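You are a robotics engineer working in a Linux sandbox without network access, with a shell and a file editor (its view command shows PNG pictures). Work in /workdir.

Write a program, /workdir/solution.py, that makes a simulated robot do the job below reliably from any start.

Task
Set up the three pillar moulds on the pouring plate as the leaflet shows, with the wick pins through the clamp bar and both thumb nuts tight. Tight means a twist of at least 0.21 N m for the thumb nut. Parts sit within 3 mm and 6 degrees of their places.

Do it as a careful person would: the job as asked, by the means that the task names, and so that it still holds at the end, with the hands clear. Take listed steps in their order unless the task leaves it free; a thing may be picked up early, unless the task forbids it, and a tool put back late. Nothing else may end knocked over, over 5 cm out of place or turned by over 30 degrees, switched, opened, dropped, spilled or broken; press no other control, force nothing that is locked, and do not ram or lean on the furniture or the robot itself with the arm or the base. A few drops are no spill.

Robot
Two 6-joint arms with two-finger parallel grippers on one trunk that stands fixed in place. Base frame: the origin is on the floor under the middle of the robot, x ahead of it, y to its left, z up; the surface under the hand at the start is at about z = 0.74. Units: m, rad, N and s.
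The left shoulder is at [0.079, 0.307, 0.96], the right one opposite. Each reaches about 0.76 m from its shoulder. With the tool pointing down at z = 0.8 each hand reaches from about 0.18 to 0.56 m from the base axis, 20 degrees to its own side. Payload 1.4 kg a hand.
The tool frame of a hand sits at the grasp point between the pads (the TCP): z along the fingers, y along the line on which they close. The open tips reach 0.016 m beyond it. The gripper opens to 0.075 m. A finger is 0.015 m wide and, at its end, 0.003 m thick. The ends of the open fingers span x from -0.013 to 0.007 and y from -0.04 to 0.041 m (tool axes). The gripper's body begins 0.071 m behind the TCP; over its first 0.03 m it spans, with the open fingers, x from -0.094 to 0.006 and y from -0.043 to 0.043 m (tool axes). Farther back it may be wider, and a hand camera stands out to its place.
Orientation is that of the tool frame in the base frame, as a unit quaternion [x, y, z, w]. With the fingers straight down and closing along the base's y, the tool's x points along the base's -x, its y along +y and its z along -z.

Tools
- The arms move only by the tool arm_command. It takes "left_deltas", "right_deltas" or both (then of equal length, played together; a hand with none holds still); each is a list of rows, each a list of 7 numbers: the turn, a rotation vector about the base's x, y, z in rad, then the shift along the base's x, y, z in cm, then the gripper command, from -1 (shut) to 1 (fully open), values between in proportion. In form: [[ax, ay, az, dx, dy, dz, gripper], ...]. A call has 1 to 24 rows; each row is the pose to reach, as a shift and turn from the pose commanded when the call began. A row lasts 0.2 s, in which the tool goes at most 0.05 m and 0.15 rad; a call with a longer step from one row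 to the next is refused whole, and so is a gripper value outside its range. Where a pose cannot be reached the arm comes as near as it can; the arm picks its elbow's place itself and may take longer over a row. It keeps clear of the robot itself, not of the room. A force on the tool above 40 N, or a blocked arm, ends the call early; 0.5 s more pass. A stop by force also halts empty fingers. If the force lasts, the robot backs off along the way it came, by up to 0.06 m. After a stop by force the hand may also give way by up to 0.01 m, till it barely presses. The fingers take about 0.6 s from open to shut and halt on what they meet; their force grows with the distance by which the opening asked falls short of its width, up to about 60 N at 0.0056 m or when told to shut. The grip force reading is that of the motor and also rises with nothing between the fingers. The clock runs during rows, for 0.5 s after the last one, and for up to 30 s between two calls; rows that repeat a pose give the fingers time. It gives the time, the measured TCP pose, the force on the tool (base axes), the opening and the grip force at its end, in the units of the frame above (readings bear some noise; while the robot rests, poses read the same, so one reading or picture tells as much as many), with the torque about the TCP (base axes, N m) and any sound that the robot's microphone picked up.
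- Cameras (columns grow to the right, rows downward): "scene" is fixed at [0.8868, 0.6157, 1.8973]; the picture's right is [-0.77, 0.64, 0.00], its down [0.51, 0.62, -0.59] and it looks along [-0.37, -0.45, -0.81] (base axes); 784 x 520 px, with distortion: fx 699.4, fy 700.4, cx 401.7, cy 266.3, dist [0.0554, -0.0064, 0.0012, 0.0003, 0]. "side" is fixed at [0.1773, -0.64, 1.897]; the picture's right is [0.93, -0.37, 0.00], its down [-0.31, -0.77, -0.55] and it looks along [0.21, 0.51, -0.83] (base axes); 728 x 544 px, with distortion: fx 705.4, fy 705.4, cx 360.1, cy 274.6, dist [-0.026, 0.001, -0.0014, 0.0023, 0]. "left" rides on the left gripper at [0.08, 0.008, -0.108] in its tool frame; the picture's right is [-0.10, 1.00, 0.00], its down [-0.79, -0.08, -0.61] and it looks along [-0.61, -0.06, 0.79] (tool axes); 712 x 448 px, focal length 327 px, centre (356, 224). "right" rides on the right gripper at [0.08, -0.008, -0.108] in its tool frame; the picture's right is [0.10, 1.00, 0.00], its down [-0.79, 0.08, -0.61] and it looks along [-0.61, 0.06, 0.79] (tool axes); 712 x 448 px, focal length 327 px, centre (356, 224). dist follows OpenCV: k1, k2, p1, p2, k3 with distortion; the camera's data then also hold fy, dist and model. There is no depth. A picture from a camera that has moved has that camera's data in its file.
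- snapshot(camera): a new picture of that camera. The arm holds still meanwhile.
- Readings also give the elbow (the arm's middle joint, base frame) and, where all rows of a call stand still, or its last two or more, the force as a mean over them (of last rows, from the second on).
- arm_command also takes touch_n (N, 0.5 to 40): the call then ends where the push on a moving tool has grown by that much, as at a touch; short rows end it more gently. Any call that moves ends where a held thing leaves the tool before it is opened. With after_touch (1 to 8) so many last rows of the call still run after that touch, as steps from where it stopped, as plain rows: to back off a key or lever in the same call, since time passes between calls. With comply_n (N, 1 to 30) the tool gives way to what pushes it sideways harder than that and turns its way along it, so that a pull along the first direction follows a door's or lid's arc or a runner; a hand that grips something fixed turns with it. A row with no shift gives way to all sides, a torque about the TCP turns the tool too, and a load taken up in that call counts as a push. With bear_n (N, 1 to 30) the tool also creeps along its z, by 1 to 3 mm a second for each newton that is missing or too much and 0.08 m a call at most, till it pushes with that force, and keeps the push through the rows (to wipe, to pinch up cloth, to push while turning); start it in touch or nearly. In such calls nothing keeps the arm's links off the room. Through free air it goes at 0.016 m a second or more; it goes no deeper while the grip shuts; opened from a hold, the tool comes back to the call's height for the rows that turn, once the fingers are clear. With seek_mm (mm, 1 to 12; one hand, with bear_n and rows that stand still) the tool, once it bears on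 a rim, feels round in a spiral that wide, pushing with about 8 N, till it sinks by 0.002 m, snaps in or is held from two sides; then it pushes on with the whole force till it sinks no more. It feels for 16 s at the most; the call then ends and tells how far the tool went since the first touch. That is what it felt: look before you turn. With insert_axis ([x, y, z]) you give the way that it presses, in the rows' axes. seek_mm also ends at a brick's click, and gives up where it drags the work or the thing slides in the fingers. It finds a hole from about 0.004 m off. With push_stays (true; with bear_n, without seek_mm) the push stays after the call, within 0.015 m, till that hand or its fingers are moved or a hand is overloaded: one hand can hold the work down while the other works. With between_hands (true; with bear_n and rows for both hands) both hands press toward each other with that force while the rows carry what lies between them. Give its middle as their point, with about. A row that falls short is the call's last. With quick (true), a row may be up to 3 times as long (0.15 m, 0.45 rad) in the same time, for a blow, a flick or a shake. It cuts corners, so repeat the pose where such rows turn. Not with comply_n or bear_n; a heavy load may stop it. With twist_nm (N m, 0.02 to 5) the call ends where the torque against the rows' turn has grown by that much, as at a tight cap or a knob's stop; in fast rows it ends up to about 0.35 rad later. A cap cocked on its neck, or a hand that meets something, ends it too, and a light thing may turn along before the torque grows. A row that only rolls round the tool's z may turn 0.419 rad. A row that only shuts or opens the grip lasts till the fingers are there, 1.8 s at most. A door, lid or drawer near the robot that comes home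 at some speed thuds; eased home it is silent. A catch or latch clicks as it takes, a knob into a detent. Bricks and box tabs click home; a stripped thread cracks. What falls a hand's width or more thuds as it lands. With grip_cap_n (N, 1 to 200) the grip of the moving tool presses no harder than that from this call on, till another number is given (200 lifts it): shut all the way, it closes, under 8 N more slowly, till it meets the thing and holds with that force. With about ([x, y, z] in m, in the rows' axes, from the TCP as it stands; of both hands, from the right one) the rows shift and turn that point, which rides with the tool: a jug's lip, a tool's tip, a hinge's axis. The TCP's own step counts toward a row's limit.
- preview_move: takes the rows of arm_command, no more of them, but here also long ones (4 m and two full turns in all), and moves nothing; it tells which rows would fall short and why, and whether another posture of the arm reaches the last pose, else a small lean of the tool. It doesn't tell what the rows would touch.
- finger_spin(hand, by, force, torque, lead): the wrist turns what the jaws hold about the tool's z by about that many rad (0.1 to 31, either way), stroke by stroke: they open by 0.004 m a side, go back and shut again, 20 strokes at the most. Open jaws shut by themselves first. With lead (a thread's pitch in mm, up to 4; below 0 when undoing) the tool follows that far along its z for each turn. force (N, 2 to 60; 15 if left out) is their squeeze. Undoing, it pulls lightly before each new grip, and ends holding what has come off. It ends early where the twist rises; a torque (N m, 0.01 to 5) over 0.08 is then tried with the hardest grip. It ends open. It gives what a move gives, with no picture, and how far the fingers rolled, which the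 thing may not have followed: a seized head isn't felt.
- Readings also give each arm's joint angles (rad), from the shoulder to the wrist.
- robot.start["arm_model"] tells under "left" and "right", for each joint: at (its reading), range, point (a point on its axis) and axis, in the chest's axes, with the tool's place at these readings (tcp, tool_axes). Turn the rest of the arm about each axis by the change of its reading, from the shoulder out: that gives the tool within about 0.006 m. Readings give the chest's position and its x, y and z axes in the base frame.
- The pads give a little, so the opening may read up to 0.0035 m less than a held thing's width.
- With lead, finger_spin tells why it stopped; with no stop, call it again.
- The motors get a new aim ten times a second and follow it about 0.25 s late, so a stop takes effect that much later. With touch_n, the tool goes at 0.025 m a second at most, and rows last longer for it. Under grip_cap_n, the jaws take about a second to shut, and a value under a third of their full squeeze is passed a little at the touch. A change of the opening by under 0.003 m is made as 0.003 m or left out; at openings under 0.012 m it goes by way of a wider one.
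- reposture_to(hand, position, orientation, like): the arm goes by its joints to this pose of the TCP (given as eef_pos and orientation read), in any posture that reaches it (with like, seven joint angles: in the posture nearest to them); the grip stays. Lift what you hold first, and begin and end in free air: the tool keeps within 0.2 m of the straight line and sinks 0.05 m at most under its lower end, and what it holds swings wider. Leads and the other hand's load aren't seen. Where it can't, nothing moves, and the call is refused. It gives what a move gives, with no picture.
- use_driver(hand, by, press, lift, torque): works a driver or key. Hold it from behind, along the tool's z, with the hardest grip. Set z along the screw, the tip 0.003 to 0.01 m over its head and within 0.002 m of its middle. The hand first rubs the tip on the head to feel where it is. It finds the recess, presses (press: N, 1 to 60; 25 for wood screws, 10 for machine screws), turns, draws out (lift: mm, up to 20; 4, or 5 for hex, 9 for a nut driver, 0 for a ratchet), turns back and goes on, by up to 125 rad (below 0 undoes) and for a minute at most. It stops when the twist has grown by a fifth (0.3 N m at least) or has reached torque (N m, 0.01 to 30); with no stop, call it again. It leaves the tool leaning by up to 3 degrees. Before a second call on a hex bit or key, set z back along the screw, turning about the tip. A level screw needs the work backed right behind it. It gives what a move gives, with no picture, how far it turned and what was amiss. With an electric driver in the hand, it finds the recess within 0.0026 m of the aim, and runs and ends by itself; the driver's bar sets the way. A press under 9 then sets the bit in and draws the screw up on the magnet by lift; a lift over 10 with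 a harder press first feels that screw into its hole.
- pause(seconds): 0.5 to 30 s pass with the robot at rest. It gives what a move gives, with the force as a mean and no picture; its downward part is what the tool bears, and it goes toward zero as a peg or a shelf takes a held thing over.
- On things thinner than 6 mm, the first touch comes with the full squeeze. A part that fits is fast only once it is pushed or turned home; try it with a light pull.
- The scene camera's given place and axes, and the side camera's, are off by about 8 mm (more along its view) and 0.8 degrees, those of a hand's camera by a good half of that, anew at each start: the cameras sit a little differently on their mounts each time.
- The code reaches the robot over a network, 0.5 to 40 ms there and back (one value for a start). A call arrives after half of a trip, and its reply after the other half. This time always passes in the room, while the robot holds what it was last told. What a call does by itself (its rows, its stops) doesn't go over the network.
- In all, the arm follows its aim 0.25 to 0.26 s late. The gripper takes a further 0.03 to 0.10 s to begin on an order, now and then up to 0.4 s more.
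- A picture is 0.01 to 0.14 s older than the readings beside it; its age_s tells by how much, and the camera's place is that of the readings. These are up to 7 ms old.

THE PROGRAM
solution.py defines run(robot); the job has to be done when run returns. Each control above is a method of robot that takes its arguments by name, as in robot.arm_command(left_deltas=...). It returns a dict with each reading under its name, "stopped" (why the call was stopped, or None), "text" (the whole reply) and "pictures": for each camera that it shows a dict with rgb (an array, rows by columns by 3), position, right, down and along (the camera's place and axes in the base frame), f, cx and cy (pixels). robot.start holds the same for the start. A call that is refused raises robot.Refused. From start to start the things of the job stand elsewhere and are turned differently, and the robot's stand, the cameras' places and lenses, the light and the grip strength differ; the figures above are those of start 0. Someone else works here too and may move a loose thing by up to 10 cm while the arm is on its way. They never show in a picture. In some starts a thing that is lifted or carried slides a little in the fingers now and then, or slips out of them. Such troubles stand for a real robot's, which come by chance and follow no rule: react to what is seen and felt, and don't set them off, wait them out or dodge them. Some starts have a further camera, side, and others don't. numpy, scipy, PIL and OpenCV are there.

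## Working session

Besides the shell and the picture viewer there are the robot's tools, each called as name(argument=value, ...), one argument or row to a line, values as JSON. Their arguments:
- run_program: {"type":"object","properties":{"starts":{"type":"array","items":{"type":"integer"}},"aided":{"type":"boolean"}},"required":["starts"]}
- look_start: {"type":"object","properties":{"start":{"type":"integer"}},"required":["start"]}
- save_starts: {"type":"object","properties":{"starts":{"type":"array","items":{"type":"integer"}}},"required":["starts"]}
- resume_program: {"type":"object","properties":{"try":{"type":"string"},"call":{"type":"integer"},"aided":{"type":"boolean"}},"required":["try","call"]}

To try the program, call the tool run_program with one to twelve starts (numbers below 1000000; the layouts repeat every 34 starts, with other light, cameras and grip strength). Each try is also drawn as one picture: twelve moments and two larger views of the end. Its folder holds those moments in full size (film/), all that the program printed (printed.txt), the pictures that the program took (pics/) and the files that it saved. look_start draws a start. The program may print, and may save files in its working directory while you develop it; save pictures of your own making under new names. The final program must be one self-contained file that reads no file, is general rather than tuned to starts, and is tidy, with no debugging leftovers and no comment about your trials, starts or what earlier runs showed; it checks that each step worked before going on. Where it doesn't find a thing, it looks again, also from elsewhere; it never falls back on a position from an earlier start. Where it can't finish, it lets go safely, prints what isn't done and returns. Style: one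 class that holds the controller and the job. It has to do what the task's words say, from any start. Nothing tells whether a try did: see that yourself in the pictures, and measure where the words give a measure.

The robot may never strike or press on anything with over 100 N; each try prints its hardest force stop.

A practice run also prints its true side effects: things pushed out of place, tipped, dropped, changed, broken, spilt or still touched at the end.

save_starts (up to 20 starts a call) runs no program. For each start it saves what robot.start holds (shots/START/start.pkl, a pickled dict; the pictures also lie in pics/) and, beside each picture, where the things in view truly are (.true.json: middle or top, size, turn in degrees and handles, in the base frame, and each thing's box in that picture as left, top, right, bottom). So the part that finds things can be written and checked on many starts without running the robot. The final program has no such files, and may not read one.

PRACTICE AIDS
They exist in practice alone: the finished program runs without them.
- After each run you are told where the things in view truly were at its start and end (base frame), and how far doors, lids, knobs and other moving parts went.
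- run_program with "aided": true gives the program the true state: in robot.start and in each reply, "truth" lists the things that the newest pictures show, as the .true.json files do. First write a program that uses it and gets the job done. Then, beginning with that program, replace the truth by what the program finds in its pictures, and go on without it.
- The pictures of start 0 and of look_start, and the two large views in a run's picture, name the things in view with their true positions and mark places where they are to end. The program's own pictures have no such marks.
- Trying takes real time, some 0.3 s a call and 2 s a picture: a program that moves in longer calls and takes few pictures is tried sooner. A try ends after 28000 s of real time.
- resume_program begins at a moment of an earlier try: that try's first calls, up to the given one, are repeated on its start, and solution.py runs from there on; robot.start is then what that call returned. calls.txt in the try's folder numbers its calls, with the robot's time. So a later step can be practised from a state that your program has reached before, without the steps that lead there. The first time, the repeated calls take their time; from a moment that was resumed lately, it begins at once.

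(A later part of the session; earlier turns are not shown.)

```bash
cd /workdir && ls && ls runs | tail -30 && wc -l src/*.py && cat dev/mk.sh
```

```text
dev
pics
runs
shots
solution.py
src
start0
v
054_start117
054_start118
054_start119
054_start120
054_start121
054_start122
054_start123
054_start124
054_start125
055_start123
056_start116
057_start116
058_start123
058_start200
058_start201
058_start202
058_start39
058_start62
059_start126
059_start127
059_start128
059_start129
059_start130
059_start131
059_start132
059_start133
059_start134
059_start135
059_start136
059_start137
  334 src/a_head.py
  158 src/b_belief.py
  463 src/c_vision.py
  191 src/d_motion.py
   83 src/e_plan.py
  404 src/f_job.py
  216 src/z_dev.py
 1849 total
#!/bin/bash
# usage: mk.sh experiment-file
cd /workdir; cat src/[a-y]_*.py src/z_dev.py $1 > solution.py; python3 -c "import ast;ast.parse(open('/workdir/solution.py').read())"
```

```bash
cd /workdir && cat src/a_head.py src/b_belief.py
```

```text
"""Sets up the pillar mould rack: seals, wick pins, tubes, clamp bar, collars and thumb nuts.

Lengths are in mm, angles in rad, poses are 4 x 4 matrices. The hand cameras measure each part by
fitting its edges. One Kalman filter holds the parts' poses together with the errors of the arms
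and of the camera mounts, so every picture also calibrates the arm that took it.
"""
from functools import cache, partial
from itertools import product
from types import SimpleNamespace as Record

import cv2
import numpy as np
from scipy.ndimage import gaussian_filter1d
from scipy.sparse.csgraph import dijkstra
from scipy.spatial import ConvexHull, KDTree
from scipy.spatial.transform import Rotation

HANDS = ('left', 'right')
JOINTS = [0, 1, 3, 4, 5, 6]             # the six real joints among the seven readings
FRICTION = np.array([4, 8, 6, 4, 6, 4]) / 1000      # by how much each joint trails its command
STIFFNESS = np.array([80, 80, 80, 10, 10, 10])      # of the joints, in N m per rad
DEG = np.pi / 180
BOARD = 751.                            # the height of the work board
BOARD_MIDDLE, BOARD_HALF = np.array([[0, -60], [380, 160]])      # its extent, in the frame of the plate as it is found
OPEN = 75.
POCKETS = {'hexagon': (6, 26, -78), 'round': (0, 28, 0), 'square': (4, 24, 78)}   # sides, half width, place
STUDS = (-130, 130)
STUD_TOP = 142.5
CLAMPED = 130.                          # the height of a tight nut over the board
# height: of the seat, catches: the heights above it where the part meets a guide, over: from where it comes down,
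# aside: from where the seat is first seen, feel: by how many degrees it is rocked to find its guides,
# force: that pushes it home, rock: whether it is rocked meanwhile, short and lean: by how many mm and degrees it may stay off
SEATS = {name: Record(**dict(zip(('height', 'catches', 'over', 'aside', 'feel', 'force', 'rock', 'short', 'lean'), numbers)))
         for name, numbers in dict(seal=(12, [5], 22, 0, 0, 4, 1, 1.6, 2.5), pin=(24, [8], 35, 0, 0, 5, 0, 2, 6),
                                   tube=(24, [8], 118, -45, 0, 10, 1, 2, 3), bar=(109, [33.5, 23], 48, -45, 1.2, 7, 0, 2, 2),
                                   collar=(121, [21.5], 38, 0, 0, 0, 0, 3, 4), nut=(135, [7.5], 25, 0, 0, 6, 0, 5.8, 4)).items()}
NEEDED = {'plate': 1, 'wick pin': 3, 'clamp bar': 1, 'collar': 2, 'thumb nut': 2,
          **{f'{form} {part}': 1 for form in POCKETS for part in ('seal', 'tube')}}
FINGER_OUTLINE = np.array([[-36.9, .3, -28.5], [-14, -.7, -.1], [-5.7, -.7, 8.7], [-2.1, -.2, 14.6], [5.7, .1, 14.6],
                           [7.8, 1.7, 13.1], [8.8, 4.7, -8.9], [9.6, 6.7, -19.7], [9.2, 20.8, -52]])
GOOD, SURE = .72, .9                    # how clearly a part's edges show, against the camera's usual
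FAINT = .1                              # by how much the dark plate's edges show less
GLARE = .025                            # the share by which a pin's mirroring foot may mislead about its distance
HUES = {'round seal': 178, 'hexagon seal': 27, 'square seal': 340, 'clamp bar': 18, 'thumb nut': 43}
TRUNK = np.array([[1, 0, 0, 163], [0, 1, 0, 420], [0, -1, 0, 420], [0, 0, 1, 852.]])
LEAFLET = np.array([[0, -1, 0, -145], [0, 0, 1, 290.]])      # the space behind the plate, in the plate's frame
LANE = np.array([[0, -110, 0.]])        # a point of the board in front of the plate, in the plate's frame
STEP, FINE = 7.5 * DEG, 4 * DEG         # by how much a loose and a snug nut are turned in a row
SNUG, TIGHT = .15, .33                  # torques in N m, the second with a margin for the joints' friction
TILTS = np.arange(0, 61, 10) * DEG      # of the fingers against a part's axis
ANY_TILT = np.arange(-140, 141, 10) * DEG
BACK = 70.                              # how far the hand stands back from a part to look at it
PAD = np.array([2.3, 0, 11])             # the point of the tool frame that is put on a part's axis


def require(condition, trouble):
    if not condition:
        raise RuntimeError(trouble)


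def seen(thing):
    return thing.score is not None and thing.score > GOOD


def pose(place=(0, 0, 0), turn=None, yaw=0.):
    T = twist([*place, 0, 0, yaw])
    if turn is not None:
        T[:3, :3] = turn
    return T


def twist(x):
    """The pose, or poses, for rows of a shift and a rotation vector."""
    x = np.array(x, float)
    T = np.tile(np.eye(4), x.shape[:-1] + (1, 1))
    T[..., :3, :3] = Rotation.from_rotvec(x[..., 3:]).as_matrix()
    T[..., :3, 3] = x[..., :3]
    return T


def inv(T):
    return np.linalg.inv(T)


def put(T, points):
    return points @ np.swapaxes(T[..., :3, :3], -1, -2) + T[..., None, :3, 3]


def shifted(T, by):
    return pose(by) @ T


def gap(A, B):
    """The shift and the rotation vector that lead from pose A to pose B, in the outer frame's axes."""
    turn = Rotation.from_matrix(B[..., :3, :3] @ np.swapaxes(A[..., :3, :3], -1, -2))
    return np.concatenate([B[..., :3, 3] - A[..., :3, 3], turn.as_rotvec()], -1)


def moved(T, by):
    """The inverse of gap: T shifted and turned about its own origin."""
    return pose(T[:3, 3] + by[:3], Rotation.from_rotvec(by[3:]).as_matrix() @ T[:3, :3])


def skew(v):
    return np.array([[0, -v[2], v[1]], [v[2], 0, -v[0]], [-v[1], v[0], 0]])


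def adjoint(T):
    R = T[:3, :3]
    return np.block([[R, skew(T[:3, 3]) @ R], [np.zeros((3, 3)), R]])


def spread(across, up, tilt, turn):
    """A pose covariance from standard deviations in mm and degrees."""
    return np.diag(np.square([across, across, up, tilt * DEG, tilt * DEG, turn * DEG]))


def pointing(tilt, yaw):
    """The tool's orientation with the fingers tilted from straight down toward the heading yaw."""
    return Rotation.from_euler('ZY', [yaw, np.pi - tilt]).as_matrix()


def grip(shape, tilt):
    """The tool's pose in the frame of a part that it holds, with the fingers closing along the part's y."""
    T = pose(turn=pointing(tilt, 0)) @ pose(-PAD)
    return shifted(T, [0, 0, shape.tips - put(T, gripper(0).cloud[:8])[:, 2].min()])


def resample(curve, steps, shares):
    """The points of a curve at shares of its length, which is the sum of the steps between its points."""
    length = np.r_[0, np.cumsum(steps + 1e-6)]
    return np.transpose([np.interp(shares * length[-1], length, column) for column in curve.T])


def flip(shape):
    return twist([*2 * shape.middle, np.pi, 0, 0])


def alike(shape):
    """The moves that leave a part as it is."""
    count = shape.sides or 24
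    turns = twist(np.outer(np.arange(count) * 2 * np.pi / count, np.eye(6)[5]))
    return np.vstack([turns, turns @ flip(shape)]) if shape.flips else turns


def lying(shape, yaw, lean, roll):
    """The pose of a part that leans toward the heading yaw, with its middle over the origin and its lowest point level with it."""
    T = pose(turn=Rotation.from_euler('ZYZ', [yaw, lean, roll]).as_matrix()) @ pose(-shape.middle)
    return shifted(T, [0, 0, -put(T, shape.cloud)[:, 2].min()])


def toppled(shape, W):
    """The pose in which a part comes to rest, upright or on its side, that is let go on the board at the pose W."""
    lean = np.arccos(min(W[2, 2], 1))
    fall = shape.leans[0] * (lean > 1) - lean
    W = moved(W, np.r_[0, 0, 0, np.cross([0, 0, 1], W[:3, 2]) * fall / max(np.sin(lean), 1e-3)])
    return shifted(W, [0, 0, BOARD - put(W, shape.cloud)[:, 2].min()])


def heading(T):
    return np.arctan2(T[1, 0], T[0, 0])


def upright(T):
    """The pose of a part that stands on the board under T."""
    return pose([*T[:2, 3], BOARD], yaw=heading(T))


def flats(sides):
    angle = (np.arange(sides or 24) + (sides == 6) / 2) * 2 * np.pi / (sides or 24)
    return np.c_[np.cos(angle), np.sin(angle)]


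def corners(sides, half, x):
    N, h = flats(sides), np.resize(half, sides)
    return np.array([np.linalg.solve(N[[i - 1, i]], h[[i - 1, i]]) for i in range(sides)]) + [x, 0]


def line(a, b, step):
    """Samples of an edge: rows of a point, the edge's direction and the length that the sample stands for."""
    a, b = np.array(a, float), np.array(b, float)
    length = np.linalg.norm(b - a)
    n = max(2, int(length / step))
    return np.c_[a + (np.arange(n)[:, None] + .5) / n * (b - a), np.tile([*(b - a) / length, length / n], (n, 1))]


def ring(sides, half, z, x=0, step=2.):
    if sides:
        C = np.c_[corners(sides, half, x), np.full(sides, z)]
        return np.vstack([line(C[i - 1], C[i], step) for i in range(sides)])
    n = max(12, int(2 * np.pi * half / step))
    c, s = np.cos(np.arange(n) * 2 * np.pi / n), np.sin(np.arange(n) * 2 * np.pi / n)
    return np.c_[x + half * c, half * s, np.full(n, z), -s, c, 0 * c, np.full(n, 2 * np.pi * half / n)]


def prism(sides, half, z0, z1, x=0):
    """The faces of an upright prism: rows of the outward normal and the offset."""
    N = flats(sides)
    return np.vstack([np.c_[N, np.zeros(len(N)), np.resize(half, len(N)) + N[:, 0] * x], [0, 0, 1, z1], [0, 0, -1, -z0]])


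def model(rings, walls, solids, soft=False, flips=False, holds=((0, 0, 0, 0),), leans=(0, 16, 32), stages=(), **facts):
    """A part's look and bulk. Its origin is the middle of its underside.

    rings: level edges (sides, half width, z, x), walls: (sides, half width, z0, z1, x),
    solids: a wall's numbers and the half width and floor of a hole in it, or None,
    flips: whether both its ends are alike, holds: where the fingers may take it (x, y, z, turn),
    leans: by how many degrees it may lean after a fall, first as it lies on its side,
    stages: at which leans it may be put down, where one move does not stand it up.
    """
    edges = [ring(*r, step=2. if np.max(r[1]) < 100 else 5.) for r in rings]
    edges += [line([*c, z0], [*c, z1], 2.) for sides, half, z0, z1, x in walls if sides for c in corners(sides, half, x)]
    bodies = [(prism(*s[:5]), s[5] and prism(s[0], s[5][0], s[5][1], s[3] + 1, s[4])) for s in solids]
    cloud = np.vstack([ring(sides, half, z, x, 9.)[::6 if np.max(half) < 5 else 1, :3] for sides, half, z0, z1, x, _ in solids
                       for z in np.linspace(z0, z1, 2 + int((z1 - z0) / (5 if np.max(half) < 5 else 20)))])
    middle = (cloud.min(0) + cloud.max(0)) / 2
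    return Record(edges=np.vstack(edges), rods=[w[1:] for w in walls if not w[0]], bodies=bodies, cloud=cloud,
                  feet=np.array([[x, 0, 0.] for x in np.array([-1, 1]) * (cloud[:, 0].max() if facts['sides'] else 0)]),
                  holds=[pose(hold[:3], yaw=hold[3]) for hold in holds], soft=soft, flips=flips, leans=np.array(leans) * DEG,
                  stages=np.array(stages) * DEG, middle=middle, radius=np.linalg.norm(cloud - middle, axis=1).max(), **facts)


def kit():
    """The models of the parts.

    sides: symmetry (0 is round), width: across the grip, tips: the fingertips' height in the grip,
    tone: points that show the part's colour.
    """
    parts = {}
    rings, walls = [(4, (149.6, 44.6), .5, 0), (4, (149.6, 44.6), 11.6, 0)], []
    solids = [(4, (149.8, 44.8), 0, 12, 0, None)]
    for form, (n, a, x) in POCKETS.items():
        rim, boss = a + .45 + 3.15 * (np.cos(np.pi / n) if n else 1), a - 5.9
        rings += [(n, rim, 12, x), (n, rim, 16.9, x), (n, a + .45, 15.5, x), (n, a + .45, 12, x)]
        solids += [(n, rim, 12, 15.5, x, (a + .45, 0)), (n, rim, 15.5, 17, x, (a + 1.8, 0))]
        parts[form + ' seal'] = model(
            [(n, half, z, 0) for half, z in ((a, .8), (a, 11.7), (boss, 12), (boss, 18.4), (boss - 1.5, 20), (13.65, 20),
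                                             (12.45, 18.8), (12.45, 12))],
            [(n, a, .8, 11.7, 0), (n, boss, 12, 18.4, 0)],
            [(n, a, .8, 11.7, 0, None), (n, boss, 11.7, 18.4, 0, (12.45, 12)), (n, boss - 1.5, 18.4, 20, 0, (13.65, 12))],
            sides=n, width=2 * boss, tips=12.9, soft=True, tone=ring(n, a - 3, 12)[:, :3])
        parts[form + ' tube'] = model(
            [(n, a - 3, 0, 0), (n, a - 3, 85, 0), (n, a - 5.5, 84.8, 0)], [(n, a - 3, 0, 85, 0)],
            [(n, a - 3, 0, 85, 0, (a - 5.5, -1))], sides=n, width=2 * a - 6, tips=54, flips=True, leans=(90, 76, 58, 40, 20, 0),
            stages=[90], tone=ring(n, a - 3, 60)[:, :3])
    for x in STUDS:
        rings += [(0, 3.9, 12, x), (0, 2.9, STUD_TOP, x)]
        walls += [(0, 3.95, 12, 140, x)]
        solids += [(0, 4, 12, 140.5, x, None), (0, 2.9, 140.5, STUD_TOP, x, None)]
    parts['plate'] = model(rings, walls, solids, sides=1, width=60, tips=3, holds=[(0, 59, 0, np.pi / 2)],
                           tone=line([-145, 38, 12], [145, 38, 12], 9)[:, :3])
    parts['wick pin'] = model([(0, 11.8, .2, 0), (0, 12, 4.4, 0)], [(0, 1.5, 4.4, 107, 0)],
                              [(0, 12, 0, 4.4, 0, None), (0, 1.5, 4.4, 108, 0, None)],
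                              sides=0, width=3, tips=42, holds=[(0, 0, z, 0) for z in (0, -14, 14, 30, 48)],
                              leans=(96, 110, 84, 66, 44, 20, 0), stages=[96], tone=ring(0, 7, 4.4)[:, :3])
    parts['clamp bar'] = model(
        [(4, (150, 11), 0, 0), (4, (150, 11), 12, 0)] + [(0, 4.55, 12, x) for x in STUDS]
        + [(0, 2.8, 12, x) for _, _, x in POCKETS.values()], [(4, (150, 11), 0, 12, 0)], [(4, (150, 11), 0, 12, 0, None)],
        sides=2, width=22, tips=2, holds=[(x, 0, 0, 0) for x in (0, -30, 30)], tone=line([-145, 7, 12], [145, 7, 12], 9)[:, :3])
    parts['collar'] = model([(0, 11, .2, 0), (0, 11, 9, 0), (0, 4.4, 8.1, 0)], [(0, 11, 0, 9, 0)],
                            [(0, 11, 0, 8.1, 0, (4.4, -1)), (0, 11, 8.1, 9, 0, (5.5, -1))],
                            sides=0, width=22, tips=1.5, leans=(90, 0, 16, 32), stages=(35, 90), tone=ring(0, 8, 9)[:, :3])
    parts['thumb nut'] = model(
        [(0, half, z, 0) for half, z in ((14.7, 4), (14.7, 14), (13.7, 15.1), (4.3, 15), (9.3, 0), (9.3, 4), (4, 0))],
        [(0, 14.7, 4, 14, 0)], [(0, 9.3, 0, 4, 0, None), (0, 14.7, 4, 14, 0, None), (0, 13.7, 14, 15, 0, None)],
        sides=0, width=29, tips=3, leans=(90, 180, 0, 16, 32), stages=(30, 102), tone=ring(0, 10, 10)[:, :3])
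    return parts


def squeezed(shape, ratio):
    """The model of a soft part that the fingers have narrowed along its y."""
    def narrow(faces):
        faces = faces / [1, ratio, 1, 1]
        return faces / np.linalg.norm(faces[:, :3], axis=1)[:, None]

    edges = shape.edges * [1, ratio, 1, 1, ratio, 1, 1]
    edges[:, 3:6] /= np.linalg.norm(edges[:, 3:6], axis=1)[:, None]
    bodies = [(narrow(body), None if hole is None else narrow(hole)) for body, hole in shape.bodies]
    return Record(**{**vars(shape), 'edges': edges, 'rods': [], 'bodies': bodies})


@cache
def gripper(opening):
    """The hand in its tool frame as convex bodies: the fingers, the body, the wrist and the camera."""
    def slab(*rows):
        return [(x, y, z) for z, x0, x1, y0, y1 in rows for x in (x0, x1) for y in (y0, y1)]

    knee = (-19, -32, 10, 0, 8)
    finger = [slab((14.6, -2.2, 5.8, 0, 2.5), (11, -5, 8, 0, 3.3), knee),
              slab(knee, (-42, -60, 10, 0, 18), (-54, -95, 10, 0, 24), (-71, -95, 10, 0, 25))]
    pieces = [(np.array(p) + [0, opening / 2, 0]) * [1, side, 1] for side in (-1, 1) for p in finger]
    pieces += [slab((-62, -94, 7, -43, 43), (-110, -94, 7, -43, 43)), slab((-110, -80, -8, -36, 36), (-205, -80, -8, -36, 36)),
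               slab((-105, 0, 70, -12, 12), (-128, 0, 70, -12, 12)),
               slab((-97, 90, 91, -22, 22), (-118, 66, 109, -22, 22), (-139, 84, 85, -22, 22))]
    faces = [np.unique(ConvexHull(p).equations.round(6), axis=0) * [1, 1, 1, -1] for p in pieces]
    edges = np.vstack([line(*(FINGER_OUTLINE[i:i + 2] + [0, opening / 2, 0]) * [1, side, 1], 2.)
                       for side in (-1, 1) for i in range(len(FINGER_OUTLINE) - 1)])
    return Record(faces=faces, bodies=[(f + [0, 0, 0, 1.2], None) for f in faces[:5]], cloud=np.vstack(pieces), edges=edges,
                  rods=[], middle=np.array([-40., 0, -45]), radius=120.)


def apart(bodies, clouds):
    """The least distance from any of the convex bodies, for each cloud of points."""
    faces = np.vstack(bodies).astype(np.float32)
    starts = np.cumsum([0] + [len(body) for body in bodies[:-1]])
    return np.array([np.maximum.reduceat(faces[:, :3] @ cloud.T.astype(np.float32) - faces[:, 3:], starts).min(initial=99)
                     for cloud in clouds])


def carried(T, faces):
    """The faces of a body that has been moved to the pose T."""
    normals = faces[:, :3] @ T[:3, :3].T
    return np.c_[normals, faces[:, 3] + normals @ T[:3, 3]]


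def crossing(faces, grow, points, eye):
    """The stretch of each line of sight, from its point (0) to the eye (1), that lies inside a convex body."""
    a = points @ faces[:, :3].T - faces[:, 3] - grow
    d = faces[:, :3] @ eye - faces[:, 3] - grow - a
    t = -a / np.where(np.abs(d) < 1e-9, 1e-9, d)
    return np.where(d <= -1e-9, t, 0).max(1), np.where(d > -1e-9, t, 1).min(1)


def hidden(shape, points, eye):
    result = np.zeros(len(points), bool)
    for body, hole in shape.bodies:
        enter, leave = crossing(body, -.3, points, eye)
        hit = leave > enter
        if hole is not None and hit.any():
            first, last = crossing(hole, .3, points[hit], eye)
            hit[hit] = (first > enter[hit] + 1e-6) | (last < leave[hit] - 1e-6)
        result |= hit
    return result


class MouldRack:
    """The controller and the job."""

    def __init__(self, robot):
        self.robot, self.reply = robot, robot.start
        self.kit = kit()
        self.P = np.zeros((0, 0))
        self.nodes, self.things = [], []
        self.arms = {hand: self.make_arm(hand) for hand in HANDS}
        self.plate = self.site = None
        self.lost, self.strayed, self.done, self.shaken = [], set(), set(), False
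        self.dice, self.mishaps = np.random.default_rng(0), 0

    # ---- The filter: a tree of uncertain poses ----

    def add_node(self, T, parent, covariance, **facts):
        n = len(self.P)
        self.P = np.pad(self.P, (0, 6))
        self.P[n:, n:] = covariance
        self.nodes.append(Record(T=T, parent=parent, block=slice(n, n + 6), **facts))
        return self.nodes[-1]

    def add_thing(self, name, T, covariance):
        self.things.append(self.add_node(T, None, covariance, name=name, shape=self.kit[name], score=None,
                                         trust=1., placed=None, astray=False, snug=False, tries=0))
        return self.things[-1]

    def forget(self, thing):
        """Marks a thing that has left its place to be searched for."""
        W = self.where(thing)
        if thing is self.plate:
            self.reset(thing, upright(W), None, self.resting(10, 5))
            thing.astray = True
        else:
            self.things = [t for t in self.things if t is not thing]
            self.lost.append(W[:3, 3])
        self.strayed.add(thing.name)

    @staticmethod
    def resting(across, turn, T=np.eye(4)):
        """The covariance of a thing that rests at the pose T and may have been pushed about."""
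        A = np.kron(np.eye(2), T[:3, :3].T)
        return A @ spread(across, .15, .1, turn) @ A.T

    def reset(self, node, T, parent, covariance):
        """Forgets what was known of a node and gives it a pose relative to a parent."""
        node.T, node.parent = T, parent
        self.P[node.block] = self.P[:, node.block] = 0
        self.P[node.block, node.block] = covariance

    def locate(self, node):
        """A node's pose in the base frame, and how it changes in its own axes with the filter's state."""
        J = np.zeros((6, len(self.P)))
        if node is None:
            return np.eye(4), J
        T, J = self.locate(node.parent)
        if hasattr(node, 'hand'):
            arm = self.arms[node.hand]
            F, rates = self.forward(arm, arm.q + arm.offset.T)
            link = inv(arm.foot) @ F
            T, J = T @ link, adjoint(inv(link)) @ J
            J[:, arm.offset.block] = np.kron(np.eye(2), F[:3, :3].T) @ rates
        J = adjoint(inv(node.T)) @ J
        J[:, node.block] += np.eye(6)
        return T @ node.T, J

    def where(self, node):
        return self.locate(node)[0]

    def correct(self, G, H, pull):
        """A Kalman update by a measurement of G x with information H and information vector pull."""
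        K = self.P @ G.T @ inv(np.eye(6) + H @ G @ self.P @ G.T)
        x = K @ pull
        self.P -= K @ H @ G @ self.P
        self.P = (self.P + self.P.T) / 2
        for node in self.nodes:
            node.T = node.T + x[node.block] if node.T.ndim == 1 else node.T @ twist(x[node.block])

    # ---- The arms ----

    def make_arm(self, hand):
        spec, chest = self.reply['arm_model'][hand], 1000 * np.array(self.reply['chest position'])
        points = 1000 * np.array(spec['point'])[JOINTS] + chest
        axes = np.array(spec['axis'])[JOINTS]
        axes /= np.linalg.norm(axes, axis=1)[:, None]
        screws = np.zeros((6, 4, 4))
        for K, axis, point in zip(screws, axes, points):
            K[:3, :3], K[:3, 3] = skew(axis), np.cross(point, axis)
        tool = pose(1000 * np.array(spec['tcp']) + chest, Rotation.from_matrix(np.transpose(spec['tool_axes'])).as_matrix())
        arm = Record(hand=hand, points=points, axes=axes, screws=screws, zero=np.array(spec['at'])[JOINTS], zero_tool=tool,
                     limits=np.array(spec['range'])[JOINTS].T, foot=pose(points[0]), grip=OPEN, load=None, held=0.,
                     mounted=False, adrift=False, clarity=.6, fits=0, sag=np.zeros(6), friction=FRICTION.copy())
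        arm.limits[0, 2] = .4       # the elbow never comes straight
        self.read(arm)
        arm.aim = arm.seen_at = arm.reading
        picture = self.reply['pictures'][hand]
        camera = pose(1000 * np.array(picture['position']), Rotation.from_matrix(
            np.c_[picture['right'], picture['down'], picture['along']]).as_matrix())
        arm.offset = self.add_node(np.zeros(6), None, np.diag(np.square([.7, .8, .8, 1.8, 1.8, 1.8])) * DEG ** 2)
        arm.base = self.add_node(arm.foot, None, spread(6, 4, .5, .5))
        arm.tool = self.add_node(np.eye(4), arm.base, spread(.5, .5, .12, .12), hand=hand)
        arm.camera = self.add_node(inv(arm.reading) @ camera, arm.tool, spread(4, 6, .6, .4))
        return arm

    def other(self, arm):
        return self.arms[HANDS[arm.hand == 'left']]

    def read(self, arm):
        r, hand = self.reply, arm.hand
        arm.reading = pose(1000 * np.array(r[hand + '_eef_pos']), Rotation.from_quat(r[hand + '_orientation']).as_matrix())
        arm.q = self.backward(arm, arm.reading, np.array(r[hand + '_joint angles'])[JOINTS], arm.limits + [[-1], [1]], 2)[0]
        arm.opening = 1000 * r[hand + '_width']

    @staticmethod
    def forward(arm, q):
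        """The tool's pose for joint angles q, and its rates of shift and turn for each joint."""
        T, points, axes = np.tile(np.eye(4), q.shape[:-1] + (1, 1)), [], []
        for i, K in enumerate(arm.screws):
            points.append(T[..., :3, :3] @ arm.points[i] + T[..., :3, 3])
            axes.append(T[..., :3, :3] @ arm.axes[i])
            angle = (q[..., i] - arm.zero[i])[..., None, None]
            T = T @ (np.eye(4) + np.sin(angle) * K + (1 - np.cos(angle)) * (K @ K))
        T = T @ arm.zero_tool
        points, axes = np.stack(points, -2), np.stack(axes, -2)
        return T, np.swapaxes(np.concatenate([np.cross(axes, T[..., None, :3, 3] - points), axes], -1), -1, -2)

    def backward(self, arm, T, q, limits, rounds):
        """Joint angles for poses T, from the guess q on, and by how much they miss."""
        weight = np.array([1, 1, 1, 200, 200, 200.])
        for _ in range(rounds):
            F, rates = self.forward(arm, q)
            J = rates * weight[:, None]
            step = np.linalg.solve(np.swapaxes(J, -1, -2) @ J + 10 * np.eye(6),
                                   np.swapaxes(J, -1, -2) @ (gap(F, T) * weight)[..., None])[..., 0]
            q = np.clip(q + step / np.maximum(1, np.abs(step).max(-1, keepdims=True) / .5), *limits)
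        return q, np.linalg.norm(gap(self.forward(arm, q)[0], T) * weight, axis=-1)

    def true_pose(self, arm, q):
        """Where the tool truly is at joint readings q."""
        return arm.base.T @ inv(arm.foot) @ self.forward(arm, q + arm.offset.T)[0] @ arm.tool.T

    def joints_for(self, arm, T, guess=None):
        """The joint readings at which the tool truly is at T, and the joints' leeway there, which is 0 out of reach.

        The limits hold both for the readings and for the joints' true angles.
        """
        rounds = 6
        if guess is None:
            out = T[..., :2, 3] - arm.points[0, :2]
            guess = [0, .4, 1.5, .8, 1.57, 0] + np.arctan2(out[..., 1:], out[..., :1]) * np.eye(6)[0] * arm.axes[0, 2]
            rounds = 14
        ideal = arm.foot @ inv(arm.base.T) @ T @ inv(arm.tool.T)
        q, miss = self.backward(arm, ideal, guess + arm.offset.T, arm.limits + arm.offset.T, rounds)
        true, short = self.backward(arm, T, q, arm.limits, 5)
        both = np.stack([q - arm.offset.T, true])
        return both[0], np.minimum(both - arm.limits[0], arm.limits[1] - both).min(0) * (np.maximum(miss, short) < 1)[..., None]
```

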